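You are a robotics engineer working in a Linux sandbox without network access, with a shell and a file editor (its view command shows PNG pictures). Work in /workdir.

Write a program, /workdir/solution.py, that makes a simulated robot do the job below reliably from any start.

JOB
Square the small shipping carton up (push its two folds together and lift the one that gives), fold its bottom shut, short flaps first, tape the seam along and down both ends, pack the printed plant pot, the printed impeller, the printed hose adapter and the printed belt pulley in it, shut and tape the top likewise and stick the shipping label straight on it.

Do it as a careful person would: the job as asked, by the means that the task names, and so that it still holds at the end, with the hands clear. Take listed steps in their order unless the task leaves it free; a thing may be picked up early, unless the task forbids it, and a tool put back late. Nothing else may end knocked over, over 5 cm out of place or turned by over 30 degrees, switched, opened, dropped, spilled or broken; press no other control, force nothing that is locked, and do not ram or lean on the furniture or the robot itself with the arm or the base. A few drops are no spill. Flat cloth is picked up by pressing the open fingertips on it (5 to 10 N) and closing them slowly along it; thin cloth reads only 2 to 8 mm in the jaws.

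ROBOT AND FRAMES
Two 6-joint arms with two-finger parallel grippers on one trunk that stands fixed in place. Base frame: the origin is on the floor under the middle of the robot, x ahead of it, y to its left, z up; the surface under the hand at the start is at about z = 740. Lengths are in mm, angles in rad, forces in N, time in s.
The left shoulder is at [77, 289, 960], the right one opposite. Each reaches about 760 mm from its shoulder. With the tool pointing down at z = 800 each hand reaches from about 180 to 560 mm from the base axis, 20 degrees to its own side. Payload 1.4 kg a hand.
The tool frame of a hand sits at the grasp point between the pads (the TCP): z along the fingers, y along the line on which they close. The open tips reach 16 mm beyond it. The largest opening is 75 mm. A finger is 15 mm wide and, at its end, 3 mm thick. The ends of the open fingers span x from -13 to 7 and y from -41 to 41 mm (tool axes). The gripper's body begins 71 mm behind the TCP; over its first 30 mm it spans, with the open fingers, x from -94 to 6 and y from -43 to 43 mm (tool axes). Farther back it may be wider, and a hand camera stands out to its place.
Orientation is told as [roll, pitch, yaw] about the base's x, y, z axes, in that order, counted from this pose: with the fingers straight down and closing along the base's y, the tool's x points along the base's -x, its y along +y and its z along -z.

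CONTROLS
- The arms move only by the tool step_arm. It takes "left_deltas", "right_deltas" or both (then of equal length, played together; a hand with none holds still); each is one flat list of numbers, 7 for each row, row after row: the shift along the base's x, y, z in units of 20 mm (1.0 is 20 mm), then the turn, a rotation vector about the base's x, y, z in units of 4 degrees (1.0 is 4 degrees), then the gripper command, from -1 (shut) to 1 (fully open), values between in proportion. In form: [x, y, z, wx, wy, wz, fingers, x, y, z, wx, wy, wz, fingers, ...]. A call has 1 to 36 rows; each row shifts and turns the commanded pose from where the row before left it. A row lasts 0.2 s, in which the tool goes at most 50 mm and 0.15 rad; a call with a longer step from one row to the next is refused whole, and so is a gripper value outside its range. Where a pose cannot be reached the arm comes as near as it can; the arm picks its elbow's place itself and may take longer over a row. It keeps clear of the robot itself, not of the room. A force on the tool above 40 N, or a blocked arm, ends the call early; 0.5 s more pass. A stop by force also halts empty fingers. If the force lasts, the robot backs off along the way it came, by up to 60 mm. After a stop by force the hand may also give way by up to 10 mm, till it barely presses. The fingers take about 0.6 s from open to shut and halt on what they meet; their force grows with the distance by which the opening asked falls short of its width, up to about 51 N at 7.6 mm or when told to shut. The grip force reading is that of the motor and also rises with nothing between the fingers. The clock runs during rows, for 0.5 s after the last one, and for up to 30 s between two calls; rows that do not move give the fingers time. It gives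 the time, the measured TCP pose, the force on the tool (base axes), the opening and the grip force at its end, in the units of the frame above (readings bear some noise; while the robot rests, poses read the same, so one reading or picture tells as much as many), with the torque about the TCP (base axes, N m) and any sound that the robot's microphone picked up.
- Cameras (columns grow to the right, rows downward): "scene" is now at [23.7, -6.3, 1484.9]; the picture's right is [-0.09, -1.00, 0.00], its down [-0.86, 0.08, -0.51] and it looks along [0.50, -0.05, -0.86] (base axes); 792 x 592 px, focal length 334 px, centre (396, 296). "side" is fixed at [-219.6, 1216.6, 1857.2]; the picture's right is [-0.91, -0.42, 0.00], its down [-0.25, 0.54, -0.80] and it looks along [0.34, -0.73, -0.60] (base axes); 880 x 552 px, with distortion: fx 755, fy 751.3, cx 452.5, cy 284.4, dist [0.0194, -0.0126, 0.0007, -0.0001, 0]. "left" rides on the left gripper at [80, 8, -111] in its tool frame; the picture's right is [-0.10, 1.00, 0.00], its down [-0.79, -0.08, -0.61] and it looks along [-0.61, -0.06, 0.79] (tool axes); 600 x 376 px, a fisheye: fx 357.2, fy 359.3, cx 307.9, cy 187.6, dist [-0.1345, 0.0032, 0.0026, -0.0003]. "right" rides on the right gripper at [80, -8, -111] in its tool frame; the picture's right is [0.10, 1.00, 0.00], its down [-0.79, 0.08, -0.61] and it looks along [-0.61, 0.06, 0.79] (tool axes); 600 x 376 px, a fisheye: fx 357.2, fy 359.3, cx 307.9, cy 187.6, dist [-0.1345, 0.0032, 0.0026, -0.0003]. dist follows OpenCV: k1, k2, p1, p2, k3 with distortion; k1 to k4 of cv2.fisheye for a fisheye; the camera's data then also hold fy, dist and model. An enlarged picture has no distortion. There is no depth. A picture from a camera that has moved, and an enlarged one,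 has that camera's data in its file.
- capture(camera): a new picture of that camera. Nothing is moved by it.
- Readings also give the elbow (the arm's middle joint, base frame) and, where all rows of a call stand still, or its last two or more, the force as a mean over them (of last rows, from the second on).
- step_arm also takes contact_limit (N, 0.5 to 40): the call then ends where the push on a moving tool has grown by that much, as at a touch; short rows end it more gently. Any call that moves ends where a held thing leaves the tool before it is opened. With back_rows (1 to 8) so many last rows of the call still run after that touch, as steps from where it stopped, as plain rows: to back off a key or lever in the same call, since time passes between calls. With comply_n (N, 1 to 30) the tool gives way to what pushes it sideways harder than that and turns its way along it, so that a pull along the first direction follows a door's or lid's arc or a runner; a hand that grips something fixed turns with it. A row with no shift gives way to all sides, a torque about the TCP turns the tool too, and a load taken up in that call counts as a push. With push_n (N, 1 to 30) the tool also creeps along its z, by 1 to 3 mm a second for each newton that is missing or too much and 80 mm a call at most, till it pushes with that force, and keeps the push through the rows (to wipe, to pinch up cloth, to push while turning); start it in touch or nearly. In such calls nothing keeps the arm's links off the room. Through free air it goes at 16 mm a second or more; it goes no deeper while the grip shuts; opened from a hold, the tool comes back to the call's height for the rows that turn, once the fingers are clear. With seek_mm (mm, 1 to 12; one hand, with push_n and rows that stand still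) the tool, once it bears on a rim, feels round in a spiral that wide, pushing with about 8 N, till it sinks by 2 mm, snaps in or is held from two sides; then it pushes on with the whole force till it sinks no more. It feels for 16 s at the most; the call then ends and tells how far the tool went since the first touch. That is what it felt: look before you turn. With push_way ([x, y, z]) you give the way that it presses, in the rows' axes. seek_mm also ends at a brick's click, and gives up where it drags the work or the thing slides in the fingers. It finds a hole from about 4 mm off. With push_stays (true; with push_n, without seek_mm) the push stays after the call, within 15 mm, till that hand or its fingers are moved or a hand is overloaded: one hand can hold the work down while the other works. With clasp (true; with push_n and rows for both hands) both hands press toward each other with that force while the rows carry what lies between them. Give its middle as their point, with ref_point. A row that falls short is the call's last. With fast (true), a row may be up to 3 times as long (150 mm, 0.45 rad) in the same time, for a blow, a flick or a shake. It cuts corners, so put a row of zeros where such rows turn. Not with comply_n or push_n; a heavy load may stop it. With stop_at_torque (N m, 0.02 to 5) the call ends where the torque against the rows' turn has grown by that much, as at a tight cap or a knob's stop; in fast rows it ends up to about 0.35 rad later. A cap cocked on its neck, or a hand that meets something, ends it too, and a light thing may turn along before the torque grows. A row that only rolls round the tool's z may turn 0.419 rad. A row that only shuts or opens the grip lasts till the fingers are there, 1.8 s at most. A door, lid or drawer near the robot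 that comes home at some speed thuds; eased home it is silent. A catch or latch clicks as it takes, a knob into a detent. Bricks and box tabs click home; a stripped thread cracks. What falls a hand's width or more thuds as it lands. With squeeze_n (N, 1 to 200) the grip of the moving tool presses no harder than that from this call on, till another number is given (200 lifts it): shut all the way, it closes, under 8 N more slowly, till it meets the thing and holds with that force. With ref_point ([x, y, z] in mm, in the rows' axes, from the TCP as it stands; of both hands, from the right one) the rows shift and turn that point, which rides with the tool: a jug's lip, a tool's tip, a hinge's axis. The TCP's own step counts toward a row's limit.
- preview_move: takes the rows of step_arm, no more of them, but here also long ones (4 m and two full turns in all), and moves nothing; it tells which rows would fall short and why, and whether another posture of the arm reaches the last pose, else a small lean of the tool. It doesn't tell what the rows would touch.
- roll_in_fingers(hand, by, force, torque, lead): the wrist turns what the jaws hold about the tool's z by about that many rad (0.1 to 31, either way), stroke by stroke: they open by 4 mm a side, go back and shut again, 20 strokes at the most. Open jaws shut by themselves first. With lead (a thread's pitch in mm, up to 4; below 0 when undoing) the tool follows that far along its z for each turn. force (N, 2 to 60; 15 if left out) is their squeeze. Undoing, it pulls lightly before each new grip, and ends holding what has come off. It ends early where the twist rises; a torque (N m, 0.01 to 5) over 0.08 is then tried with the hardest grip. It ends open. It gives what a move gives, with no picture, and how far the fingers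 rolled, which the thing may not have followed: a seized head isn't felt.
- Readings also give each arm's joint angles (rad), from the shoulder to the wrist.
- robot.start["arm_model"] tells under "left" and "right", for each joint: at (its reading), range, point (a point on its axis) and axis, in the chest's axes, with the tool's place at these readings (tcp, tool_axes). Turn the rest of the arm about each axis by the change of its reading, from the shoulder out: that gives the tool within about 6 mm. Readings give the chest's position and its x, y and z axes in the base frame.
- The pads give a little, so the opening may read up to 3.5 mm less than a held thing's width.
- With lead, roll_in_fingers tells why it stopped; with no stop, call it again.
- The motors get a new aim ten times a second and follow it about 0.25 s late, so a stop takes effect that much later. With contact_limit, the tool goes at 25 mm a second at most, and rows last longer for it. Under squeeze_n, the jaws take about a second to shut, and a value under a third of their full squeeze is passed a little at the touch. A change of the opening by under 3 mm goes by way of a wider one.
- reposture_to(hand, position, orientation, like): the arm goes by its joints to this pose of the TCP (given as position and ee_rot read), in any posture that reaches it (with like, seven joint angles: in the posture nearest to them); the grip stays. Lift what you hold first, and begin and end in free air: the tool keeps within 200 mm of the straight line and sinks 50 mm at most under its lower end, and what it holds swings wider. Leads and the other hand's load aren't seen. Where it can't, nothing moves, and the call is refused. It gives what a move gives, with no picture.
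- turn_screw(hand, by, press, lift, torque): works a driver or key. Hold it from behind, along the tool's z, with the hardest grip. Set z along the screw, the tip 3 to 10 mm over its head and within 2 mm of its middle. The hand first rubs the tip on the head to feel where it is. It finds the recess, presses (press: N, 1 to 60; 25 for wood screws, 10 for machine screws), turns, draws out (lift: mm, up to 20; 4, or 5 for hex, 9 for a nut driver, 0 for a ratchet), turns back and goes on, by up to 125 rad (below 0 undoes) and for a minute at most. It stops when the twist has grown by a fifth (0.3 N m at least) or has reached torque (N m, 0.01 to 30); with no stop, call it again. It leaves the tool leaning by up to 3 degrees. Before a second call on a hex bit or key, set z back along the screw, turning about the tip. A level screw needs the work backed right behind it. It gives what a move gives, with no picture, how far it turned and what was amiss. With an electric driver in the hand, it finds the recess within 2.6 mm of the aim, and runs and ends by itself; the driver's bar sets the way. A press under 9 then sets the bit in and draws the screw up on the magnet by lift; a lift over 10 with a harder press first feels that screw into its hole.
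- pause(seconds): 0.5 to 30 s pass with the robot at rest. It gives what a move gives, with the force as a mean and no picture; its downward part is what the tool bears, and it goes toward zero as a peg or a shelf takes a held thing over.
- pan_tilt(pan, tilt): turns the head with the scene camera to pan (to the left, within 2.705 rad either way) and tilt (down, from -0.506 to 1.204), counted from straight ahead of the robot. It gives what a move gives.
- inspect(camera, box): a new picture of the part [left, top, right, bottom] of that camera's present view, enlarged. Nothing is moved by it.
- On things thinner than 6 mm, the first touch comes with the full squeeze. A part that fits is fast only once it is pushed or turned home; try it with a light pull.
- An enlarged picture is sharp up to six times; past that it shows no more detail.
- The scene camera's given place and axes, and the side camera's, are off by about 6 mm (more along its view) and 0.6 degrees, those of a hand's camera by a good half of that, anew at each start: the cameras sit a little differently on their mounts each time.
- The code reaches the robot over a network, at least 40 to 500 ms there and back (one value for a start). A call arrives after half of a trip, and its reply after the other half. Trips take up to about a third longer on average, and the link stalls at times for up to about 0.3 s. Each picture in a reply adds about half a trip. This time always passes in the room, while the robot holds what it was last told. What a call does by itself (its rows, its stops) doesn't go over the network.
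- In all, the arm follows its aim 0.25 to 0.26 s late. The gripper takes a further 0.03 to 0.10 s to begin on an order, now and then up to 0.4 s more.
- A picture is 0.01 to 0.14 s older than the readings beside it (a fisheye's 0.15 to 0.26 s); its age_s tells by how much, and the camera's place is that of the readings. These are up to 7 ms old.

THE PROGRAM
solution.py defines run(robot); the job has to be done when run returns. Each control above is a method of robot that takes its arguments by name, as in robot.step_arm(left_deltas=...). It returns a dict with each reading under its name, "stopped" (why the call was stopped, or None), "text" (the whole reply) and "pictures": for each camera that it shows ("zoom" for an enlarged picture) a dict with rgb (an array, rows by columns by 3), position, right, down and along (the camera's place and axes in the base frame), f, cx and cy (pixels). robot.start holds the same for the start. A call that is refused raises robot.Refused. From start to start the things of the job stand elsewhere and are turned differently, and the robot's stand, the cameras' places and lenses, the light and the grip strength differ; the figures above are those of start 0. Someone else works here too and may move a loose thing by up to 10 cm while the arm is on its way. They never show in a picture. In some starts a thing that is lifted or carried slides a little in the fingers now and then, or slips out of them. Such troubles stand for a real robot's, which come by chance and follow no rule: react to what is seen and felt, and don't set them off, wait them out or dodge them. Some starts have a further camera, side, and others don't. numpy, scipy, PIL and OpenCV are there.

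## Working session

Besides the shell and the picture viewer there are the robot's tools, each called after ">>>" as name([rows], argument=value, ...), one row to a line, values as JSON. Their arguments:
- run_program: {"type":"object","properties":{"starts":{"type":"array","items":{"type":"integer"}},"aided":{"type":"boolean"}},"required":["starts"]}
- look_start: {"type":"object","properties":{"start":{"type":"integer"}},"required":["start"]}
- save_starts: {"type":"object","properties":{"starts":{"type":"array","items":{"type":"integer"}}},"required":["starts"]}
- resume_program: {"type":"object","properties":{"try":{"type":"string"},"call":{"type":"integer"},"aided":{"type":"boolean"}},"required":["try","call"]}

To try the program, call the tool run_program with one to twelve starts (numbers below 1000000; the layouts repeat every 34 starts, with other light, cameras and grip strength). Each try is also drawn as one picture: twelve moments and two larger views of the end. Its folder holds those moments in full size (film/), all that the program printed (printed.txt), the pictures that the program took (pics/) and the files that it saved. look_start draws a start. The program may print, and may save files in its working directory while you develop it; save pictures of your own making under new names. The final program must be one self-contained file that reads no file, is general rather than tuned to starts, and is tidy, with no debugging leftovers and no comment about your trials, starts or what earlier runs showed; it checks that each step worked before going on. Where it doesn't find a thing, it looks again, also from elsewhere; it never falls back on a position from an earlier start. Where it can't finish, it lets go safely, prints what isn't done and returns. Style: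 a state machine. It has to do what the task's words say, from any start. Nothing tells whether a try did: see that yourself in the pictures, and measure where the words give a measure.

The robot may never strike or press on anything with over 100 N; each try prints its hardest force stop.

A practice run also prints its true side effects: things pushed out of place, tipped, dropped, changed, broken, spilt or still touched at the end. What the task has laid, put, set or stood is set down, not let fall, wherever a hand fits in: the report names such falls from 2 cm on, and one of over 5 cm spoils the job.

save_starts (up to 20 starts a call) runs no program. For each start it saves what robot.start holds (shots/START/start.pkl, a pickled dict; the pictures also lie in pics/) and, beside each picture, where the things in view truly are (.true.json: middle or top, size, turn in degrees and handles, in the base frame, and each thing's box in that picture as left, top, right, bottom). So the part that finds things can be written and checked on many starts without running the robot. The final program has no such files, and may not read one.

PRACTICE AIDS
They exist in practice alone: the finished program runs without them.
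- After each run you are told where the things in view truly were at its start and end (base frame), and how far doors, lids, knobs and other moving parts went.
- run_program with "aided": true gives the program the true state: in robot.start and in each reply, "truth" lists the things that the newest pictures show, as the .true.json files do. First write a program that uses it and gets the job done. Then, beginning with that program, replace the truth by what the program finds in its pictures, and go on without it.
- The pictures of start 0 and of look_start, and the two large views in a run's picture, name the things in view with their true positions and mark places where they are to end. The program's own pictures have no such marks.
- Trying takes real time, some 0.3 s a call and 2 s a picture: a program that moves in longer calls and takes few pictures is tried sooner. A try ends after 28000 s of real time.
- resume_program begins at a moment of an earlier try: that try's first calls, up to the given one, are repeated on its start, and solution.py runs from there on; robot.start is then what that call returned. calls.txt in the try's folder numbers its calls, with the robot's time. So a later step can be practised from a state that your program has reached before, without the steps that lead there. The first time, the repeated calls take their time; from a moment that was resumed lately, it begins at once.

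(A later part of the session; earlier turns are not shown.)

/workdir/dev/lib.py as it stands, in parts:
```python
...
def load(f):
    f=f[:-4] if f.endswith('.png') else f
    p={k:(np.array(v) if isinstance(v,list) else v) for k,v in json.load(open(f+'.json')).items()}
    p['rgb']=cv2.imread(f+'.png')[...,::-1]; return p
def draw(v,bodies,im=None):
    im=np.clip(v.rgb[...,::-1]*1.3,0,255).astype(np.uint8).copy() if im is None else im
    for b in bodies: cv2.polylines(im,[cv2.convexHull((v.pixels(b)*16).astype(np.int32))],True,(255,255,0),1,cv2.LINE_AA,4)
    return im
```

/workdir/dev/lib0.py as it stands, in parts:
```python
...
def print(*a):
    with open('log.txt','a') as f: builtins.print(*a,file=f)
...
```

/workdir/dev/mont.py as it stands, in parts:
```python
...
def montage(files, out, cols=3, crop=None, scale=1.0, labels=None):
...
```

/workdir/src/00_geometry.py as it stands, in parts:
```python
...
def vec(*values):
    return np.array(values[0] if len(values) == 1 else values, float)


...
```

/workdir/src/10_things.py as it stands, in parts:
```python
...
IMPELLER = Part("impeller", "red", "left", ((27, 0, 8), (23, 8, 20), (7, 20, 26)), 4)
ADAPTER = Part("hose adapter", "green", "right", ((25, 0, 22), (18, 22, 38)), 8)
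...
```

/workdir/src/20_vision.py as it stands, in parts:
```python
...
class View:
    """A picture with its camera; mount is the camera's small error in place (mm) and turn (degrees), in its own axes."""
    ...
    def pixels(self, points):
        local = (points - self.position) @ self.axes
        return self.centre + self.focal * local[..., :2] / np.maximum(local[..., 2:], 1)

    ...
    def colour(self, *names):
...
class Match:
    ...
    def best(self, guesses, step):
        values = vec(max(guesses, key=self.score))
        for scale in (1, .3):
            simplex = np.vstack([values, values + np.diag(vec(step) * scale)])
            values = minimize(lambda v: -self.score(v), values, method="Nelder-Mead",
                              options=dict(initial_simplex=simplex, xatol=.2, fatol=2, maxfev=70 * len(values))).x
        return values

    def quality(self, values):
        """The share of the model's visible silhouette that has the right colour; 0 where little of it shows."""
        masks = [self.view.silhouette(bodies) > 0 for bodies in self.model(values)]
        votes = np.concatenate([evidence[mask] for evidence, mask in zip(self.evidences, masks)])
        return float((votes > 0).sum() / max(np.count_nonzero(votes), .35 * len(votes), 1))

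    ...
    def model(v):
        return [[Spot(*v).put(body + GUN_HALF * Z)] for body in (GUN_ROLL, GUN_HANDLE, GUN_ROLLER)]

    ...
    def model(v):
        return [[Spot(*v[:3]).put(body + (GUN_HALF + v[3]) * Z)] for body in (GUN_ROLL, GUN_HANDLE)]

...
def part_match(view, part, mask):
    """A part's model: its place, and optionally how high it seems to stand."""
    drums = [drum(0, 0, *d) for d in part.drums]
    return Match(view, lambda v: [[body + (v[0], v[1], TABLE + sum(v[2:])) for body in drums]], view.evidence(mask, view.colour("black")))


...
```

```bash
cd /workdir; cat src/60_job.py
```

```text
# ---------------------------------------------------------------- the job

def together(aims_of, values):
    """Lists of aims for both hands, one for each value."""
    return {hand: [aims_of(hand, value) for value in values] for hand in HANDS}


class Job:
    """The state machine. A state does one step and returns the name of the next one."""

    def __init__(self, robot):
        self.arms = Arms(robot)
        self.eyes = Eyes(robot, self.arms)
        self.scene = Scene()
        self.plan = self.gun_home = None
        self.state, self.attempts = "survey", {}
        self.top = UPSIDE_DOWN          # the height of the face that is being shut
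        self.grip = None                # how the right hand holds the gun

    def run(self):
        while self.state != "done":
            self.step()

    def step(self):
        self.state = getattr(self, self.state)()

    # ------------------------------------------------------------ moving and looking

    def travel(self, without=None, speed=36, **goals):
        table = [table_box(self.scene.bench)] if self.scene.bench else []
        self.arms.travel(self.scene.boxes(without) + table, speed, **goals)

    def rest(self, *hands):
        self.travel(**{hand: rest_aim(hand) for hand in hands})

    def search(self, what, finder):
        """Looks for a thing from straight ahead and then with the head turned."""
        found = finder(self.eyes.overview())
        for pan in () if found else (-.45, .45, 0):
            view = self.eyes.view(self.eyes.picture(pan, 1.05))
            found = found or finder(view)
        if not found:
            raise Trouble(f"the {what} was not found")
        return found

    def look_for_gun(self):
        rough = self.search("tape gun", lambda view: find_gun(view, self.scene.bench))
        self.scene.gun = find_gun(self.eyes.close_up(rough.at(0, 0, 30), 260), self.scene.bench) or rough

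    def look_for_part(self, part, view=None):
        def finder(view):
            view.hide([box.corners() for box in gun_boxes(self.scene.gun)] if self.scene.gun else [])
            return find_part(view, part, self.scene.bench)

        self.scene.parts[part] = view and finder(view) or self.search(part.name, finder)

    def look_for_label(self):
        bench = self.scene.bench
        label = find_label(self.eyes.close_up(bench.at(270, 150, 60), 330), bench) or self.search("label", lambda view: find_label(view, bench))
        self.scene.feeder = Spot(*label.at(-LABEL_AHEAD)[:2], label.yaw)
        return label

    def carton_view(self, height=80):
        """A close-up of the carton, with other things of its colours struck out."""
        view = self.eyes.close_up(self.scene.carton.at(0, 0, height), 320)
        view.hide(board_pictures(self.scene.board, 16) if self.scene.board else [])
        view.hide([box.corners() for box in gun_boxes(self.scene.gun)] if self.scene.gun else [])
        return view

    def look_at_carton(self, shape, *extra):
        """Updates the carton's spot and gives the shape's extra values."""
        view = self.carton_view()
        spot, values, quality = fit_carton(view, self.scene.carton, shape, extra)
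        if quality < .88 or spot.off(self.scene.carton)[0] > 20:
            spot, values, quality = max((spot, values, quality), fit_carton(view, self.scene.carton, shape, extra, 100), key=lambda fit: fit[2])
        if quality < .75:
            raise Trouble("the carton does not look as it should")
        self.scene.carton = spot
        return values

    # ------------------------------------------------------------ getting ready

    def survey(self):
        scene = self.scene
        self.travel(**{hand: rest_aim(hand).opened(SHUT) for hand in HANDS})
        view = self.eyes.calibrate()
        scene.bench = find_bench(view) or self.search("table", find_bench)
        scene.carton = find_flat(view, scene.bench) or self.search("carton", lambda other: find_flat(other, scene.bench))
        self.look_for_gun()
        self.look_for_label()
        for part in PARTS:
            self.look_for_part(part, view)
        view.hide([scene.carton.put(corners(FLAT_LOW, FLAT_HIGH))])
        scene.board = find_board(view, scene.bench)
        self.gun_home = scene.gun
        self.plan = Plan(scene)
        return "make_room"

    def make_room(self):
        """Sets aside the parts that stand where the work is to be done."""
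        for part in PARTS:
            spot = self.plan.better_spot(part)
            if spot:
                tilts = self.pick(part, (8, 20, 35, 50, 62))
                way, tilt, _ = best_grasp(part, spot, tilts, self.scene.boxes())
                self.travel(**{part.hand: part_aim(part, spot, way, tilt, 60)})
                self.set_down(part, part_aim(part, spot, way, tilt, 6))
                self.scene.parts[part] = spot
                self.arms.move(**{part.hand: part_aim(part, spot, way, tilt, 75)})
        self.rest(*HANDS)
        return "align"

    def pick(self, part, tilts):
        """Picks a part up and gives the tilt of the tool, as the only one that keeps the part upright."""
        arms, hand, scene = self.arms, part.hand, self.scene
        for _ in range(3):
            way, tilt, _ = best_grasp(part, scene.parts[part], tilts, scene.boxes(part))
            self.travel(**{hand: part_aim(part, scene.parts[part], way, tilt, 62, WIDE)})
            seen = refine_part(self.eyes.from_hand(hand), part, scene.parts[part])
            if seen and seen[0].off(scene.parts[part])[0] < 30:
                break
            self.rest(hand)
            self.look_for_part(part)
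        else:
            raise Trouble(f"the {part.name} was not under the hand")
        spot, height = seen
        sag = arms.beyond(hand, arms.aim[hand])
        aim = part_aim(part, spot, way, tilt, height).shifted(-.7 * sag)
        arms.move(15, **{hand: [aim.shifted(45 * Z), aim]})
        width = arms.fingers(hand, SHUT, 22)
        arms.move(15, **{hand: aim.shifted(70 * Z)})
        if min(width, arms.width(hand)) < 1.1 * part_size(part)[0]:
            raise Trouble(f"the {part.name} was not gripped")
        arms.burden[hand] = part_burden(part, tilt)
        del scene.parts[part]
        return (tilt,)

    def set_down(self, part, aim):
        """Lowers a part from just above till it stands, and lets go."""
        arms, hand = self.arms, part.hand
        arms.move(12, **{hand: aim})
        depth = arms.touch(**{hand: (aim, -Z)})[hand]
        arms.move(**{hand: aim.shifted((1 - depth) * Z)})
        arms.burden[hand] = None
        arms.fingers(hand, min(WIDE, arms.width(hand) + 16))

    def look_for_flat(self):
        self.scene.carton = self.search("flat carton", lambda view: find_flat(view, self.scene.bench))
        self.scene.carton_size = (FLAT_LOW, FLAT_HIGH)
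        return self.scene.carton

    def align(self):
        """Slides the flat carton to where it can be squared, under a fingertip of each hand."""
        arms, goal = self.arms, self.plan.squaring
        for _ in range(4):
            flat = self.look_for_flat()
            if self.plan.squaring_cost(flat) < self.plan.squaring_cost(goal) + 100 or flat.off(goal)[0] < 8 and flat.off(goal)[1] < 3:
                break
            self.travel(**{hand: drag_aim(hand, flat, 45) for hand in HANDS})
            if self.carton_has_moved(lambda: [corners(FLAT_LOW, FLAT_HIGH)]):
                self.rest(*HANDS)
                continue
            depths = arms.touch(**{hand: (drag_aim(hand, flat, 12), -Z) for hand in HANDS})

            def dragging(hand, share):
                aim, ahead = (drag_aim(hand, flat.towards(goal, s), 12 - depths[hand]) for s in (share, share + .01))
                return aim.pushing(-5 * Z + (2.2 * unit(ahead.tip - aim.tip) if share else 0))

            arms.move(8, **together(dragging, np.linspace(0, 1, 2 + int(flat.off(goal)[1] / 8))))
            arms.move(12, **together(lambda hand, height: drag_aim(hand, goal, height), (14, 50)))
            self.rest(*HANDS)
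        return "square"

    def carton_has_moved(self, shape):
        """With the hands already near: whether the carton is no longer where it was seen."""
        spot, _, quality = fit_carton(self.carton_view(40), self.scene.carton, shape)
        distance, angle = spot.off(self.scene.carton)
        return quality < .75 or distance > 14 or angle > 6

    # ------------------------------------------------------------ squaring and turning the carton

    def square(self):
        """Pins the lower wall by its flap, raises the fold that gives and pushes it on past square, so that it stays."""
        arms, flat = self.arms, self.scene.carton
        self.travel(left=pin_aim(flat, -142, 40), right=fold_aim(flat, 0, 165, 40))
        if self.carton_has_moved(lambda: [corners(FLAT_LOW, FLAT_HIGH)]):
            self.rest(*HANDS)
            return "align"
        depths = arms.touch(left=(pin_aim(flat, -142, 2), -Z), right=(fold_aim(flat, 0, 165, 2), -Z))
        left, right = 2 - depths["left"], 2 - depths["right"]
        arms.move(8, left=pin_aim(flat, -142, left + 7), right=fold_aim(flat, 0, 163, right + 3))
        arms.move(5, left=pin_aim(flat, -116, left + 7))
        arms.move(5, left=pin_aim(flat, -115, left + 3).pushing(-10 * Z))
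        arms.move(5, right=fold_aim(flat, 0, 150, right + 3).pushing(3 * flat.along))

        def arc(*angles):
            return [fold_aim(flat, angle).pushing(2 * flat.along) for angle in angles]

        arms.move(8, right=arc(5, 10, 20, 35, 50))
        self.carton_view()
        arms.move(10, right=arc(70, 90, 105, 120, 135, 135, 135))
        arms.move(15, right=arc(120, 105, 90, 75, 60))
        self.scene.carton_size = (vec(-END, -TUBE, 0), vec(END, TUBE, 2 * FLANK))
        arms.move(15, left=[pin_aim(flat, -116, left + 12), pin_aim(flat, -150, left + 35)],
                  right=[fold_aim(flat, 60, 150), fold_aim(flat, 60, 190)])
        self.rest(*HANDS)
        skew, = self.look_at_carton(lambda angle: [lying_shape(angle)], 90)
        if abs(skew - 90) > 12:
            raise Trouble("the carton did not stay square")
        return "stand_up"

    def quarter_turn(self, quarter, goal, size):
        """Takes the carton between both hands, turns its near side up and sets it down at a spot."""
        arms, start = self.arms, self.scene.carton
        self.travel(**{hand: clasp_aim(hand, start, quarter, 0, 0, 26) for hand in HANDS})
        depths = arms.touch(**{hand: (clasp_aim(hand, start, quarter, 0, 0, 2), -SIDE[hand] * start.along) for hand in HANDS})
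        gap = 2 - sum(depths.values()) / 2

        def turning(hand, stage):
            return clasp_aim(hand, start.towards(goal, min(1, 1.6 * stage[0])), quarter, *stage, gap, 5.5)

        arms.move(12, 5, **together(turning, [(0, 0), (0, 18)] + [(share, 18) for share in steps(0, 1, .17)]))
        arms.move(5, **together(turning, [(1, -3)]))
        self.scene.carton, self.scene.carton_size = goal, size
        arms.move(10, **together(lambda hand, away: clasp_aim(hand, goal, quarter, 1, 0, away), (gap, 28)))
        self.rest(*HANDS)

    def stand_up(self):
        self.quarter_turn(STAND_UP, self.plan.square_on, self.open_size())
        return "fold_short_flaps"

    def open_size(self):
        return vec(-END, -FLANK, 0), vec(END, FLANK, self.top + FLAP)

    def look_at_open_carton(self, short):
        return self.look_at_carton(lambda near, far: standing_shape(self.top, (short, short, near, far)), 0, 0)

    # ------------------------------------------------------------ shutting a face

    def fold_short_flaps(self):
        """Folds both short flaps in, well past level, since they spring back."""
        arms, top = self.arms, self.top
        self.look_at_open_carton(0)
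        carton = self.scene.carton
        first, last = (0, 165) if top == UPSIDE_DOWN else (-30, 150)
        self.travel(**{hand: short_flap_aim(hand, carton, top, first, 35) for hand in HANDS})
        arms.move(10, **together(lambda hand, angle: short_flap_aim(hand, carton, top, angle, 0, 1.5 + angle / 66), range(first, last + 1, 15)))
        arms.pause(3 if top == UPSIDE_DOWN else 15)
        arms.move(15, **together(lambda hand, angle: short_flap_aim(hand, carton, top, angle), range(last - 15, 59, -15)))
        arms.move(**{hand: short_flap_aim(hand, carton, top, 45, 50) for hand in HANDS})
        self.rest(*HANDS)
        return "fetch_gun" if top == UPSIDE_DOWN else "fold_long_flaps"

    def fetch_gun(self):
        """Lays the gun down near by, turned so that it can be taken up the way in which it works."""
        self.take_gun(PLAIN_GRIP)
        self.lay_gun(self.plan.parking)
        self.rest("right")
        return "fold_long_flaps"

    def take_gun(self, grip):
        arms, scene = self.arms, self.scene
        for _ in range(3):
            self.look_for_gun()
            self.travel(right=gun_grip_aim(scene.gun, grip, 70, 56))
            seen = refine_gun(self.eyes.from_hand("right"), scene.gun)
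            if seen and seen[0].off(scene.gun)[0] < 25:
                break
            self.rest("right")
        else:
            raise Trouble("the tape gun was not under the hand")
        sag = arms.beyond("right", arms.aim["right"])
        aim = gun_grip_aim(seen[0], grip, seen[1]).shifted(-.7 * sag)
        arms.move(14, right=[aim.shifted(45 * Z), aim])
        if not 17 < arms.fingers("right", SHUT) < 27:
            raise Trouble("the tape gun was not gripped")
        self.grip, arms.burden["right"], scene.gun = grip, gun_burden(grip), None
        arms.move(10, right=aim.shifted(75 * Z))

    def lay_gun(self, spot):
        arms = self.arms
        self.travel(speed=26, right=gun_grip_aim(spot, self.grip, 70))
        arms.move(12, right=gun_grip_aim(spot, self.grip, 15))
        arms.move(5, right=gun_grip_aim(spot, self.grip, 0))
        arms.burden["right"] = None
        arms.move(5, right=gun_grip_aim(spot, self.grip, -1))
        arms.fingers("right", 56)
        arms.move(18, right=gun_grip_aim(spot, self.grip, 80))
        self.grip, self.scene.gun = None, spot

    def fold_long_flaps(self):
        """Draws the carton round by its far flap, folds both long flaps and leaves the left hand holding them down."""
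        arms, top, goal = self.arms, self.top, self.plan.taping
        _, far = self.look_at_open_carton(90)
        start = self.scene.carton
        self.travel(left=pinch_aim(start, top, far, opening=50).back(75))
        arms.move(15, left=pinch_aim(start, top, far))
        if not 1.2 < arms.fingers("left", SHUT) < 6:
            raise Trouble("the far flap was not gripped")
        arms.move(10, 3, left=[pinch_aim(start.towards(goal, share), top, far, 4, -1) for share in np.linspace(0, 1, 6)] + [pinch_aim(goal, top, far)])
        self.scene.carton = goal
        self.look_at_open_carton(90)
        carton = self.scene.carton
        pinch = pinch_aim(goal, top, far)

        def folding(hand, stage):
            push = near_flap_aim(carton, top, stage[0], 0, stage[1])
            force, at = push.loads[0]
            return push if hand == "right" else pinch.pushing(-(force @ carton.across) * carton.across, at).pushing(-5 * Z, carton.at(30))

        self.travel(right=near_flap_aim(carton, top, 0, 40))
        arms.move(8, 4, **together(folding, [(0, 0)] + [(angle, 7) for angle in range(0, 81, 10)] + [(90, 11)]))
        most = next((angle for angle in (76, 70, 64) if Sweep([("left", pinch_aim(carton, top, angle))]).cost([]) < 150), 58)
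        arms.move(8, 4, left=[pinch_aim(carton, top, angle, 0, 5) for angle in steps(0, most, 13)])
        arms.pause(4)
        free = most - 31
        arms.move(8, 4, left=[pinch_aim(carton, top, most - 16, 0, 3), pinch_aim(carton, top, free)])
        arms.fingers("left", 22)
        arms.move(15, left=pinch_aim(carton, top, free).back(75))
        self.scene.carton_size = (vec(-END, -FLANK, 0), vec(END, FLANK, top + 60))
        self.travel(left=straddle_aim(carton, top + 76, 0, 60, across=12))
        arms.move(left=straddle_aim(carton, top + 46, across=12))
        arms.move(6, left=[straddle_aim(carton, top + up, force, opening, across=across)
                           for up, force, opening, across in ((34, 5, 60, 8), (24, 7, 60, 3), (14, 8, 52, 0), (2, 11, 43, 0))])
        off = near_flap_aim(carton, top, 90)
        arms.move(8, left=straddle_aim(carton, top + 2, 20), right=off.shifted(4 * Z))
        arms.move(right=off.shifted(60 * Z - 40 * carton.across))
        self.scene.carton_size = (vec(-END, -FLANK, 0), vec(END, FLANK, top))
        self.rest("right")
        return "tape"

    def look_at_shut_carton(self):
        self.look_at_carton(lambda: standing_shape(self.top))
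        return self.scene.carton

    def tape(self):
        """Rolls the tape up the right end, along the seam and down the left end, and cuts it."""
        arms, top = self.arms, self.top
        carton = self.look_at_shut_carton()
        t, hold = carton.along, arms.aim["left"]
        self.take_gun(REVERSED_GRIP)

        def roller(along, up, pitch, force=0 * Z):
            return roller_aim(carton, self.grip, along, top + up, pitch, force)

        def feel(aim, way):
            return arms.touch(right=(aim, way, aim.loads[0][1]))["right"]

        self.travel(speed=26, right=roller(-150, -50, -15))
        self.eyes.close_up(carton.at(-170, 0, top), 200)
        wall = -127 + feel(roller(-127, -50, -15), t)
        arms.move(5, right=roller(wall, -50, -15, 6.5 * t), left=hold.pushing(-4 * t))
        arms.move(5, right=roller(wall, -14, -15, 6.5 * t))
        arms.move(6, right=roller(wall - 10, -14, -15), left=hold)
        arms.move(8, right=[roller(wall - 10, 22, -15), roller(wall + 21, 22, -15)])
        up = 13 - feel(roller(wall + 21, 13, -15), -Z)
        arms.move(6, right=[roller(wall + 21, up, -15, -7 * Z), roller(wall + 84, up, -15, -7 * Z)])
        arms.move(10, left=[hold.free(), hold.free().shifted(68 * Z + 40 * t)])
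        self.rest("left")
        arms.move(6, right=[roller(30, up, 0, -7 * Z), roller(98, up, 15, -7 * Z)])
        self.carton_view(top)
        arms.move(8, right=[roller(98, up, 15), roller(100, up + 18, 15), roller(137, 20, 50), roller(140, -14, 58)])
        self.travel(left=steady_aim(carton, top + 12).back(30))
        depth = arms.touch(left=(steady_aim(carton, top + 3), -Z))["left"]
        steady = steady_aim(carton, top + 3 - depth, 11)
        arms.move(8, left=steady)
        wall = 128 - feel(roller(128, -14, 58), -t)
        arms.move(5, right=roller(wall, -14, 58, -6.5 * t), left=steady.pushing(3 * t))
        arms.move(5, right=roller(wall, -52, 52, -6.5 * t))
        arms.move(6, right=roller(wall + 16, -48, 52), left=steady)
        arms.move(15, left=[steady.free(), steady.shifted(12 * Z).back(40)])
        self.rest("left")
        arms.move(10, right=[roller(150, -20, 50), roller(160, 60, 35)])
        self.lay_gun(self.plan.parking)
        self.rest("right")
        return "turn_back" if top == UPSIDE_DOWN else "return_gun"

    def turn_back(self):
        """Brings the carton round again to where both hands can turn it over."""
        arms, start, goal = self.arms, self.look_at_shut_carton(), self.plan.square_on
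        self.travel(**{hand: carry_aim(hand, start, 0, 22) for hand in HANDS})
        depths = arms.touch(**{hand: (carry_aim(hand, start, 0, 2), -SIDE[hand] * start.along) for hand in HANDS})
        gap = 2 - sum(depths.values()) / 2
        stages = [(0, 0)] + [(share, 14) for share in np.linspace(0, 1, 6)] + [(1, -3)]
        arms.move(10, 4, **together(lambda hand, stage: carry_aim(hand, start.towards(goal, stage[0]), stage[1], gap, 4.5), stages))
        self.scene.carton = goal
        arms.move(10, **together(lambda hand, away: carry_aim(hand, goal, 0, away), (gap, 26)))
        self.rest(*HANDS)
        return "lay_down"

    def lay_down(self):
        self.look_at_shut_carton()
        self.quarter_turn(LAY_DOWN, self.plan.square_on, (vec(-END, -WALL / 2 - 4, 0), vec(END, TUBE, 2 * FLANK)))
        return "set_upright"

    def set_upright(self):
        self.look_at_carton(lambda: [corners(*self.scene.carton_size)])
        self.top = UPRIGHT
        self.quarter_turn(SET_UPRIGHT, self.plan.square_on, self.open_size())
        return "done"


def run(robot):
    Job(robot).run()
```

```bash
cd /workdir; cat src/50_plan.py; cat dev/harness.py; cat mk; ls runs/041_start0 runs/041_start0/pics runs/041_start13/pics runs/041_start22/pics
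```

```text
# ---------------------------------------------------------------- where to work

class Sweep:
    """The room that some poses take up, with the carton's or the gun's own, and how near they come to the arms' limits."""

    def __init__(self, poses, *clouds):
        self.reach, spheres = 999, []
        for hand, aim, *burden in poses:
            q, spare = joints(hand, aim)
            self.reach = min(self.reach, spare)
            spheres.append(arm_spheres(hand, q, aim.opening or SHUT, *burden))
        self.spheres = np.vstack(spheres + list(clouds))

    def cost(self, obstacles, room=22):
        return shortfall(self.reach, 35) + shortfall(clearance(self.spheres, TRUNK), 14) + shortfall(clearance(self.spheres, obstacles), room)


def shortfall(value, wanted):
    return max(0, wanted - value) ** 2


def cheapest(cost, candidates):
    costs = [cost(candidate) for candidate in candidates]
    return candidates[int(np.argmin(costs))], min(costs)


def squaring_sweep(flat):
    poses = [("left", pin_aim(flat, -140, 0))] + [("right", fold_aim(flat, angle)) for angle in (30, 90, 135)]
    poses += [("right", fold_aim(flat, 0, 163))] + [(hand, clasp_aim(hand, flat, STAND_UP, 0, 0, 20)) for hand in HANDS]
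    leaning_wall = [cloud(flat, (END + rise, -TUBE, rise), (END + rise, TUBE, rise)) for rise in (25, 50, 75, 105)]
    return Sweep(poses, cloud(flat, FLAT_LOW, FLAT_HIGH), *leaning_wall)


def square_on_sweep(carton):
    poses = [("left", pinch_aim(carton, top, opening=50).back(back)) for top in (UPRIGHT, UPSIDE_DOWN) for back in (0, 60)]
    for hand in HANDS:
        poses += [(hand, clasp_aim(hand, carton, quarter, share, lift, gap)) for quarter in (STAND_UP, LAY_DOWN, SET_UPRIGHT)
                  for share, lift, gap in ((0, 0, 22), (.25, 15, 0), (1, 15, 0), (1, 0, 22))]
        poses += [(hand, short_flap_aim(hand, carton, UPSIDE_DOWN, angle)) for angle in (0, 160)]
    return Sweep(poses, cloud(carton, (-END, -TUBE, 0), (END, TUBE, 2 * FLANK)))


def taping_sweep(carton):
    poses = [(hand, carry_aim(hand, carton, 20, 22)) for hand in HANDS]
    for top in (UPRIGHT, UPSIDE_DOWN):
        poses += [("left", pinch_aim(carton, top, 66)), ("left", straddle_aim(carton, top + 70)), ("left", steady_aim(carton, top))]
        poses += [("right", roller_aim(carton, REVERSED_GRIP, along, top + up, pitch), gun_burden(REVERSED_GRIP))
                  for along, up, pitch in ((-145, -50, -15), (-135, 20, -15), (98, 7, 15), (124, -50, 52), (150, 40, 40))]
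    return Sweep(poses, cloud(carton, (-END, -FLANK, 0), (END, FLANK, UPSIDE_DOWN)))


def gun_sweep(gun, grips):
    poses = [("right", gun_grip_aim(gun, grip, lift, 56)) for grip in grips for lift in (0, 70)]
    return Sweep(poses, gun.put(GUN_SPHERES + vec(0, 0, GUN_HALF, 0)))


def part_sweep(part, spot, way, tilt):
    aim = part_aim(part, spot, way, tilt, opening=WIDE)
    return Sweep([(part.hand, aim), (part.hand, aim.shifted(70 * Z))])


def best_grasp(part, spot, tilts, obstacles):
    """The way and tilt for picking up a part, and what they cost."""
    natural = azimuth(outward(part.hand, spot.origin))

    def cost(choice):
        return part_sweep(part, spot, heading(natural + choice[0]), choice[1]).cost(obstacles, 16) + (choice[0] / 20) ** 2 + choice[1] / 5

    (turn, tilt), least = cheapest(cost, [(turn, tilt) for turn in range(-105, 106, 15) for tilt in tilts])
    return heading(natural + turn), tilt, least


class Plan:
    """Spots for squaring the carton, for two-handed work, for taping, and for laying the gun down in between."""

    def __init__(self, scene):
        self.scene = scene
        self.fixed = scene.fixed_boxes()
        self.parts = [part_box(part, spot) for part, spot in scene.parts.items()]
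        home = gun_boxes(scene.gun)
        self.square_on = self.station(square_on_sweep, SQUARE_ON, Spot(425, 0, 0), FLANK + 15, self.fixed + home)
        self.taping = self.station(taping_sweep, ASLANT, Spot(450, -80, 0), 130, self.fixed)
        self.squaring = self.station(squaring_sweep, SQUARE_ON, scene.carton, 142, self.fixed + home)
        if self.squaring_cost(scene.carton) < self.squaring_cost(self.squaring) + 60:
            self.squaring = scene.carton
        self.later = np.vstack([square_on_sweep(self.square_on).spheres, taping_sweep(self.taping).spheres])
        self.parking = self.parking_spot()

    def inland(self, point):
        """How far a point lies behind the table's front edge."""
        return (point - self.scene.bench.origin) @ self.scene.bench.along

    def in_the_way(self, spheres, room=14):
        return sum(120 for box in self.parts if clearance(spheres, [box]) < room)

    def station_cost(self, sweep_of, spot, inland, obstacles):
        sweep = sweep_of(spot)
        return sweep.cost(obstacles) + self.in_the_way(sweep.spheres) + 3 * shortfall(self.inland(spot.origin), inland)

    def squaring_cost(self, flat):
        return self.station_cost(squaring_sweep, flat, 142, self.fixed + gun_boxes(self.scene.gun)) + shortfall(8, abs(wrap(flat.yaw - SQUARE_ON)))

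    def station(self, sweep_of, yaw, liked, inland, obstacles):
        def cost(spot):
            return self.station_cost(sweep_of, spot, inland, obstacles) + (spot.off(liked)[0] / 12) ** 2

        best = cheapest(cost, [Spot(x, y, yaw) for x in range(390, 520, 30) for y in range(-180, 121, 40)])[0]
        return cheapest(cost, [Spot(best.x + x, best.y + y, yaw) for x in range(-20, 21, 8) for y in (-20, 0, 20)])[0]

    def parking_cost(self, gun):
        if min(self.inland(gun.at(along)) for along in (-130, 130)) < 25 or clearance(gun.put(GUN_SPHERES + vec(0, 0, GUN_HALF, 0)), self.fixed) < 5:
            return 1e6
        sweep = gun_sweep(gun, (PLAIN_GRIP, REVERSED_GRIP))
        carton = Box(self.taping, (-END, -FLANK, 0), (END, FLANK, UPSIDE_DOWN))
        return sweep.cost(self.fixed + [carton]) + self.in_the_way(sweep.spheres, 28) + shortfall(clearance(self.later, gun_boxes(gun)), 22)

    def parking_spot(self):
        spots = [Spot(x, y, yaw) for x in range(260, 621, 45) for y in range(-540, -259, 45) for yaw in (*range(-130, -50, 15), *range(45, 125, 15))]
        best = cheapest(self.parking_cost, spots)[0]
        return cheapest(self.parking_cost, [Spot(best.x + x, best.y + y, best.yaw + yaw) for x in range(-24, 25, 12)
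                                            for y in range(-24, 25, 12) for yaw in (-7, 0, 7)])[0]

    def busy(self):
        """Spheres for all the room that the work will need."""
        flat = self.scene.carton
        dragged = [cloud(flat.towards(self.squaring, share), FLAT_LOW, FLAT_HIGH) for share in np.linspace(0, 1, 6)]
        turned = [cloud(self.square_on.towards(self.taping, share), (-END, -FLANK, 0), (END, FLANK, 10)) for share in (.3, .6)]
        return np.vstack([self.later, squaring_sweep(self.squaring).spheres, *dragged, *turned,
                          gun_sweep(self.parking, (PLAIN_GRIP, REVERSED_GRIP)).spheres, gun_sweep(self.scene.gun, (PLAIN_GRIP,)).spheres])

    def part_cost(self, part, spot, busy):
        """How badly a part at a spot hinders the work, or is out of reach when its turn comes."""
        others = [part_box(other, at) for other, at in self.scene.parts.items() if other != part]
        carton = Box(self.square_on, (-END - 35, -FLANK, 0), (END + 35, FLANK, UPSIDE_DOWN))
        grasp = best_grasp(part, spot, (SLOTS[part][2],), self.fixed + others + gun_boxes(self.parking) + [carton])[2]
        return grasp + 4 * shortfall(clearance(busy, [part_box(part, spot)]), 16)

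    def better_spot(self, part):
        """A spot to which a part should be moved before the work begins, or None."""
        busy, spot, bench = self.busy(), self.scene.parts[part], self.scene.bench
        present = self.part_cost(part, spot, busy)
        if present < 200:
            return None
        now = self.scene.boxes(without=part)
        spots = [Spot(*bench.at(ahead, right)[:2], 0) for ahead in range(42, 400, 28) for right in range(20, 960, 28)]
        spots = [s for s in spots if 190 < norm(level(s.origin - (60, 300 * SIDE[part.hand], 0))) < 560
                 and clearance(np.r_[s.at(0, 0, 20), 27][None], now) > 22]
        spots = sorted(spots, key=lambda s: 4 * shortfall(clearance(busy, [part_box(part, s)]), 25) + s.off(spot)[0] / 10)[:25]
        if not spots:
            return None
        best, cost = cheapest(lambda s: self.part_cost(part, s, busy) + s.off(spot)[0] / 10, spots)
        return best if cost < present - 60 else None


class Scene:
    """Where the things are, as last seen or left."""

    def __init__(self):
        self.bench = self.board = self.feeder = self.gun = self.carton = None
        self.carton_size = (FLAT_LOW, FLAT_HIGH)
        self.parts = {}

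    def fixed_boxes(self):
        boxes = room_boxes(self.bench) if self.bench else []
        boxes += [board_box(self.board)] if self.board else []
        return boxes + ([Box(self.feeder, (-59, -60, 0), (59, 60, 76))] if self.feeder else [])

    def boxes(self, without=None):
        boxes = self.fixed_boxes() + [part_box(part, spot) for part, spot in self.parts.items() if part != without]
        boxes += gun_boxes(self.gun) if self.gun and without != "gun" else []
        return boxes + ([Box(self.carton, *self.carton_size)] if self.carton and without != "carton" else [])




# ---- development harness
import pickle as _pk, sys as _sys, glob as _glob, traceback as _tb, os as _os, json as _json
np.set_printoptions(precision=1,suppress=True,linewidth=170)
def _log(*a):
    with open('log.txt','a') as f: print(*a,file=f)
_I=lambda v:','.join('%d'%round(float(x)) for x in v)
class _Rec:
    def __init__(s,robot): s._r=robot; s.Refused=robot.Refused; s.start=robot.start; s.n=0; s.truth={}; s.fresh={}
    def __getattr__(s,name):
        def f(**kw):
            s.n+=1; rep=getattr(s._r,name)(**kw)
            if rep.get('pictures'): s.fresh={t['name']:t for t in rep.get('truth',[])}; s.truth.update(s.fresh)
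            for l in rep['text'].split('\n'):
                if l.startswith('heard'): _log('      ',l[:100])
            return rep
        return f
def _caller():
    f=_sys._getframe(2)
    while f and not isinstance(f.f_locals.get('self'),Job) or f.f_code.co_name in ('travel','rest','feel'): f=f.f_back
    return '%s:%d'%(f.f_code.co_name[:10],f.f_lineno-_L0)
_L0=Job.run.__code__.co_firstlineno-int(_JOBLINE)
_move=Arms.move
def _lmove(s,*a,**k):
    try: _move(s,*a,**k)
    finally:
        o='#%d %ds %s %s'%(s.robot.n,s.reading['time_s'],_caller(),_sys._getframe(1).f_code.co_name[:3])
        for h in HANDS:
            if h in k: o+=' |%s %s e%s F%s w%.1f'%(h[0],_I(s.pose(h).tip),_I(s.beyond(h,s.aim[h])),_I(s.reading[h+'_wrist_force']),s.width(h))
        _log(o)
Arms.move=_lmove
def _tc(R):
    T=R.fresh; N='small shipping carton'; o=''
    if N in T: o='C %s y%s t%s '%(_I(T[N]['centre']),T[N].get('yaw'),T[N].get('tilt'))
    if N+' inside' in T: o+='in %s '%_I(T[N+' inside']['top'])
    return o+' '.join('%s=%d'%(''.join(w[0] for w in n[22:].replace(' flap','').split()),t['now']) for n,t in sorted(T.items()) if n.startswith(N) and 'now' in t)
def _wrap(name,show):
    g=globals()[name]
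    def f(*a,**k):
        r=g(*a,**k); _log('   >',name,'#%d'%_R.n,show(r,a)); return r
    globals()[name]=f
_T=lambda n:(lambda t:t and _I(t['centre'])+' y%s t%s'%(t.get('yaw'),t.get('tilt')))(_R.fresh.get(n))
_wrap('fit_carton',lambda r,a:'%s %s q%.2f | %s'%(_I(r[0]),r[1],r[2],_tc(_R)))
_wrap('find_flat',lambda r,a:'%s | %s'%(r and _I(r),_T('small shipping carton')))
_wrap('find_gun',lambda r,a:'%s | %s'%(r and _I(r),_T('red tape gun')))
_wrap('find_label',lambda r,a:'%s | %s'%(r and _I(r),_T('shipping label')))
_wrap('refine_gun',lambda r,a:'%s from %s | %s'%(r and (_I(r[0]),round(r[1])),_I(a[1]),_T('red tape gun')))
_wrap('refine_part',lambda r,a:'%s %s from %s | %s'%(a[1].name,r and (_I(r[0]),round(r[1])),_I(a[2]),_T('printed '+a[1].name)))
_cv=Job.carton_view
def _lcv(s,*a):
    v=_cv(s,*a)
    if _sys._getframe(1).f_code.co_name not in ('look_at_carton','carton_has_moved'): _log('   > view #%d'%_R.n,_tc(_R))
    return v
Job.carton_view=_lcv
class _Pk(_pk.Pickler):
    def persistent_id(s,o):
        if o is _R: return 'robot'
        if isinstance(o,Part): return 'part:'+o.name
        if isinstance(o,type) and globals().get(o.__name__) is o and o is not Rotation: return 'class:'+o.__name__
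class _Un(_pk.Unpickler):
    def persistent_load(s,k): return _R if k=='robot' else globals()[k[6:]] if k[0]=='c' else next(p for p in PARTS if p.name==k[5:])
def _key(r): return [round(float(x),1) for x in [r['time_s'],*r['left_position'],*r['right_position']]]
def run(robot):
    global _R
    _R=_Rec(robot); job=None
    try:
        if robot.start['time_s']>1:
            best=min(((abs(vec(_json.load(open(f)))-_key(robot.start))@vec(.2,1,1,1,1,1,1),-_os.path.getmtime(f),f) for f in _glob.glob('/workdir/runs/*/snap_*.json')))
            f=best[2][:-4]+'pkl'; job,_R.n=_Un(open(f,'rb')).load(); _log('resumed',f,round(best[0],1),job.state); job.arms.reading=robot.start
            exec(_PATCH)
        else: job=Job(_R)
        step=Job.step
        def lstep(s):
            _log('== %s call %d'%(s.state,_R.n)); name='snap_%03d_%s'%(_R.n,s.state)
            s.arms.reading={k:v for k,v in s.arms.reading.items() if k!='pictures'}
            if s.eyes.camera: s.eyes.camera.rgb=None
            _Pk(open(name+'.pkl','wb')).dump((s,_R.n)); _json.dump(_key(s.arms.reading),open(name+'.json','w'))
            if s.state==_STOP: raise SystemExit
            step(s)
            if s.state=='make_room' and name.endswith('survey'):
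                p,sc=s.plan,s.scene; _log('plan',*map(_I,(p.squaring,p.square_on,p.taping,p.parking)),'bench',_I(sc.bench),'board',sc.board and _I(sc.board),'mount',s.eyes.mount)
                _pk.dump({**{k:getattr(sc,k) and tuple(getattr(sc,k)) for k in ('bench','board','feeder','gun','carton')},'parts':{p.name:tuple(v) for p,v in sc.parts.items()}},open('scene.pkl','wb'))
        Job.step=lstep; job.run(); _log('== end',job.state)
    except SystemExit: _log('== stopped')
    except Exception: _log('== EXC',_tb.format_exc()[-700:])
#!/bin/bash
# mk [stop_state] [patch code]   dev build;   mk final   plain build
cd /workdir
if [ "$1" = final ]; then cat src/*.py > solution.py; else
(cat src/*.py; echo; echo "_STOP='$1'"; echo "_PATCH='''$2'''"; echo "_JOBLINE=$(grep -n '    def run(self)' src/60_job.py | cut -d: -f1)"; cat dev/harness.py) > solution.py; fi
python3 -m py_compile solution.py && python3 -m pyflakes solution.py 2>/dev/null | grep -v '_R\b' | head; date +%T
runs/041_start0:
calls.txt
film
film.png
log.txt
pics
printed.txt
scene.pkl
snap_000_survey.json
snap_000_survey.pkl
snap_008_make_room.json
snap_008_make_room.pkl
solution.py

runs/041_start0/pics:
000_left.json
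000_left.png
000_right.json
000_right.png
000_scene.json
000_scene.png
000_side.json
000_side.png
003_scene.json
003_scene.png
005_scene.json
005_scene.png
006_scene.json
006_scene.png
007_zoom.json
007_zoom.png
008_zoom.json
008_zoom.png
011_zoom.json
011_zoom.png

runs/041_start13/pics:
000_left.json
000_left.png
000_right.json
000_right.png
000_scene.json
000_scene.png
000_side.json
000_side.png
003_scene.json
003_scene.png
005_scene.json
005_scene.png
006_scene.json
006_scene.png
007_zoom.json
007_zoom.png
008_zoom.json
008_zoom.png
011_zoom.json
011_zoom.png
014_scene.json
014_scene.png
017_zoom.json
017_zoom.png
020_scene.json
020_scene.png
023_zoom.json
023_zoom.png
026_scene.json
026_scene.png

runs/041_start22/pics:
000_left.json
000_left.png
000_right.json
000_right.png
000_scene.json
000_scene.png
000_side.json
000_side.png
003_scene.json
003_scene.png
005_scene.json
005_scene.png
006_scene.json
006_scene.png
007_zoom.json
007_zoom.png
008_zoom.json
008_zoom.png
011_zoom.json
011_zoom.png
```

```bash
cd /workdir; cat dev/lib.py; cat dev/mont.py; python3 dev/mont.py view/a.png 3 0.6 runs/041_start0/pics/011_zoom.png runs/041_start22/pics/011_zoom.png runs/041_start13/pics/011_zoom.png; cat runs/041_start0/pics/011_zoom.json
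```

```text
import sys,glob,json,time,os,pickle
exec(compile(''.join(open(f).read() for f in sorted(glob.glob('/workdir/src/*.py'))),'src','exec'))
np.set_printoptions(precision=1,suppress=True,linewidth=170,legacy='1.25') if np.__version__>='2' else np.set_printoptions(precision=1,suppress=True,linewidth=170)
def load(f):
    f=f[:-4] if f.endswith('.png') else f
    p={k:(np.array(v) if isinstance(v,list) else v) for k,v in json.load(open(f+'.json')).items()}
    p['rgb']=cv2.imread(f+'.png')[...,::-1]; return p
def draw(v,bodies,im=None):
    im=np.clip(v.rgb[...,::-1]*1.3,0,255).astype(np.uint8).copy() if im is None else im
    for b in bodies: cv2.polylines(im,[cv2.convexHull((v.pixels(b)*16).astype(np.int32))],True,(255,255,0),1,cv2.LINE_AA,4)
    return im
import sys, cv2, numpy as np
def montage(files, out, cols=3, crop=None, scale=1.0, labels=None):
    ims=[]
    for i,f in enumerate(files):
        im=cv2.imread(f) if isinstance(f,str) else f
        if crop: im=im[crop[1]:crop[3],crop[0]:crop[2]]
        im=cv2.resize(im,None,fx=scale,fy=scale,interpolation=cv2.INTER_AREA if scale<1 else cv2.INTER_CUBIC)
        t=labels[i] if labels else (f.split('/')[-1] if isinstance(f,str) else str(i))
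        cv2.putText(im,str(t),(4,16),cv2.FONT_HERSHEY_SIMPLEX,0.5,(255,0,255),2)
        ims.append(im)
    h=max(i.shape[0] for i in ims); w=max(i.shape[1] for i in ims)
    rows=(len(ims)+cols-1)//cols
    M=np.zeros((rows*h,cols*w,3),np.uint8)
    for k,im in enumerate(ims):
        M[(k//cols)*h:(k//cols)*h+im.shape[0],(k%cols)*w:(k%cols)*w+im.shape[1]]=im
    cv2.imwrite(out,M)
if __name__=='__main__':
    montage(sys.argv[4:],sys.argv[1],int(sys.argv[2]),scale=float(sys.argv[3]))
{"position": [205.1, -308.1, 928.7], "right": [-0.0967, 0.9951, -0.0168], "down": [0.6896, 0.0791, 0.7199], "along": [0.7177, 0.0581, -0.6939], "f": 290.9, "cx": 318.9, "cy": 299.1, "age_s": 0.244}
```

View /workdir/view/a.png

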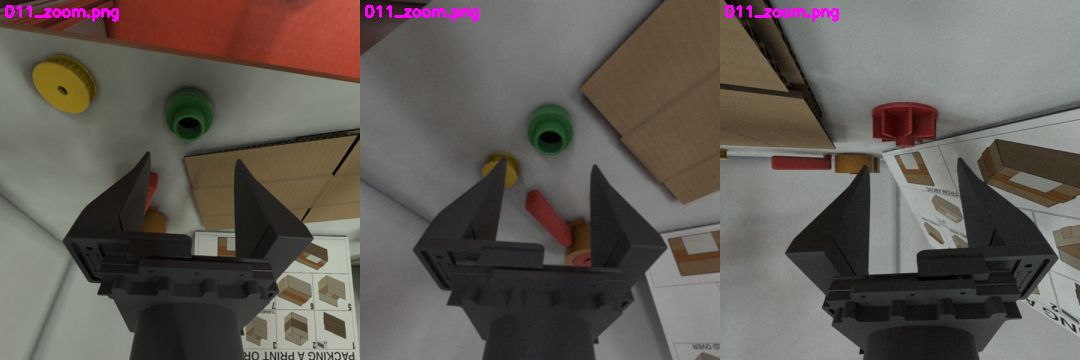

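```bash
cd /workdir; cat > dev/t1.py <<'E'
exec(open('dev/lib.py').read())
from mont import montage
ims=[]
for r,part,true in ((0,ADAPTER,(301,-304)),(22,ADAPTER,(480,-288)),(13,IMPELLER,(641,-32))):
    p=load(f'runs/041_start{r}/pics/011_zoom'); v=View(p)
    c=v.rgb[::4,::4].reshape(-1,3); pl=c[(c.min(1)>.72*c.max(1))&(c.max(1)>70)]; v.white=np.median(pl,0)
    m=part_match(v,part,v.colour(part.colour))
    val=m.best([(true[0]+x,true[1]+y,0) for x in range(-30,31,15) for y in range(-30,31,15)],(6,6,6))
    v2=m.best([(true[0]+x,true[1]+y) for x in range(-30,31,15) for y in range(-30,31,15)],(6,6))
    print(r,val,m.quality(val),v2,m.quality(v2),p['position'],v.rgb.shape)
    im=draw(v,m.model(v2)[0]); u=v.pixels(vec(*v2,755)).astype(int)
    mk=(v.colour(part.colour)*255).astype(np.uint8)
    crop=lambda i:i[u[1]-80:u[1]+80,u[0]-80:u[0]+80]
    ims+=[crop(im),crop(cv2.cvtColor(mk,cv2.COLOR_GRAY2BGR))]
montage(ims,'view/a.png',6,scale=1.6)
E
PYTHONPATH=dev python3 dev/t1.py; python3 - <<'E'
import json,glob
f=sorted(glob.glob('/workdir/shots/0/pics/*.true.json'))
for g in f[:4]:
    d=json.load(open(g))
    d=d if isinstance(d,list) else d.get('things',d)
    for t in d:
        if 'printed' in t['name']: print(t)
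E
```

```text
{'name': 'printed plant pot', 'centre': [387.0, 366.0, 764.0], 'size': [52.0, 52.0, 48.0], 'yaw': 66.0, 'tilt': 0, 'foot_top_z': [740.0, 788.0], 'box': [486, 67, 538, 124]}
{'name': 'printed impeller', 'centre': [389.0, 205.0, 753.0], 'size': [54.0, 54.0, 26.0], 'yaw': 149.0, 'tilt': 0, 'foot_top_z': [740.0, 766.0], 'box': [362, 66, 414, 118]}
{'name': 'printed hose adapter', 'centre': [301.0, -304.0, 759.0], 'size': [50.0, 50.0, 38.0], 'yaw': -127.0, 'tilt': 0, 'foot_top_z': [740.0, 778.0], 'box': [5, 89, 36, 134]}
{'name': 'printed belt pulley', 'centre': [286.0, -426.0, 751.0], 'size': [46.0, 46.0, 22.0], 'yaw': -105.0, 'tilt': 0, 'foot_top_z': [740.0, 762.0], 'box': [-19, 105, 2, 143]}
{'name': 'printed plant pot', 'centre': [387.0, 366.0, 764.0], 'size': [52.0, 52.0, 48.0], 'yaw': 66.0, 'tilt': 0, 'foot_top_z': [740.0, 788.0], 'box': [574, 147, 602, 187]}
{'name': 'printed impeller', 'centre': [389.0, 205.0, 753.0], 'size': [54.0, 54.0, 26.0], 'yaw': 149.0, 'tilt': 0, 'foot_top_z': [740.0, 766.0], 'box': [515, 126, 549, 168]}
{'name': 'printed hose adapter', 'centre': [301.0, -304.0, 759.0], 'size': [50.0, 50.0, 38.0], 'yaw': -127.0, 'tilt': 0, 'foot_top_z': [740.0, 778.0], 'box': [97, 2, 157, 65]}
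{'name': 'printed belt pulley', 'centre': [286.0, -426.0, 751.0], 'size': [46.0, 46.0, 22.0], 'yaw': -105.0, 'tilt': 0, 'foot_top_z': [740.0, 762.0], 'box': [26, 7, 75, 68]}
{'name': 'printed plant pot', 'centre': [387.0, 366.0, 764.0], 'size': [52.0, 52.0, 48.0], 'yaw': 66.0, 'tilt': 0, 'foot_top_z': [740.0, 788.0], 'box': [211, 319, 240, 345]}
{'name': 'printed impeller', 'centre': [389.0, 205.0, 753.0], 'size': [54.0, 54.0, 26.0], 'yaw': 149.0, 'tilt': 0, 'foot_top_z': [740.0, 766.0], 'box': [285, 318, 308, 341]}
{'name': 'printed hose adapter', 'centre': [301.0, -304.0, 759.0], 'size': [50.0, 50.0, 38.0], 'yaw': -127.0, 'tilt': 0, 'foot_top_z': [740.0, 778.0], 'box': [498, 332, 522, 355]}
{'name': 'printed belt pulley', 'centre': [286.0, -426.0, 751.0], 'size': [46.0, 46.0, 22.0], 'yaw': -105.0, 'tilt': 0, 'foot_top_z': [740.0, 762.0], 'box': [550, 333, 574, 355]}
{'name': 'printed plant pot', 'centre': [387.0, 366.0, 764.0], 'size': [52.0, 52.0, 48.0], 'yaw': 66.0, 'tilt': 0, 'foot_top_z': [740.0, 788.0], 'box': [340, 399, 367, 433]}
{'name': 'printed impeller', 'centre': [389.0, 205.0, 753.0], 'size': [54.0, 54.0, 26.0], 'yaw': 149.0, 'tilt': 0, 'foot_top_z': [740.0, 766.0], 'box': [380, 358, 406, 382]}
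{'name': 'printed hose adapter', 'centre': [301.0, -304.0, 759.0], 'size': [50.0, 50.0, 38.0], 'yaw': -127.0, 'tilt': 0, 'foot_top_z': [740.0, 778.0], 'box': [524, 250, 527, 264]}
{'name': 'printed belt pulley', 'centre': [286.0, -426.0, 751.0], 'size': [46.0, 46.0, 22.0], 'yaw': -105.0, 'tilt': 0, 'foot_top_z': [740.0, 762.0], 'box': [531, 227, 548, 242]}Traceback (most recent call last):
  File "/workdir/dev/t1.py", line 1, in <module>
    exec(open('dev/lib.py').read())
    ~~~~^^^^^^^^^^^^^^^^^^^^^^^^^^^
  File "<string>", line 2, in <module>
  File "src", line 9, in <module>
ModuleNotFoundError: No module named 'cv2'
```

View /workdir/view/a.png

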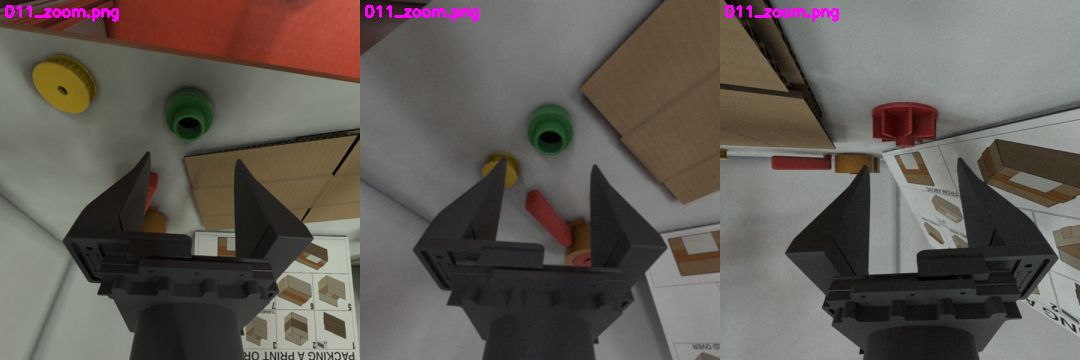

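```bash
cd /workdir; python3 dev/t1.py
```

```text
0 [ 298.6 -304.4  -16.2] 0.9734567901234568 [ 292.7 -304.5] 0.830185409807659 [ 205.1 -308.1  928.7] (600, 600, 3)
22 [ 492.6 -292.3  -14.5] 0.9801051909444317 [ 487.  -290.2] 0.8638414753776732 [ 392.3 -248.7  927.3] (600, 600, 3)
13 [637.3 -35.9  29.4] 0.9354935945742275 [ 680.8 -140.9] 1.0 [573.2  93.7 798.9] (600, 600, 3)
```

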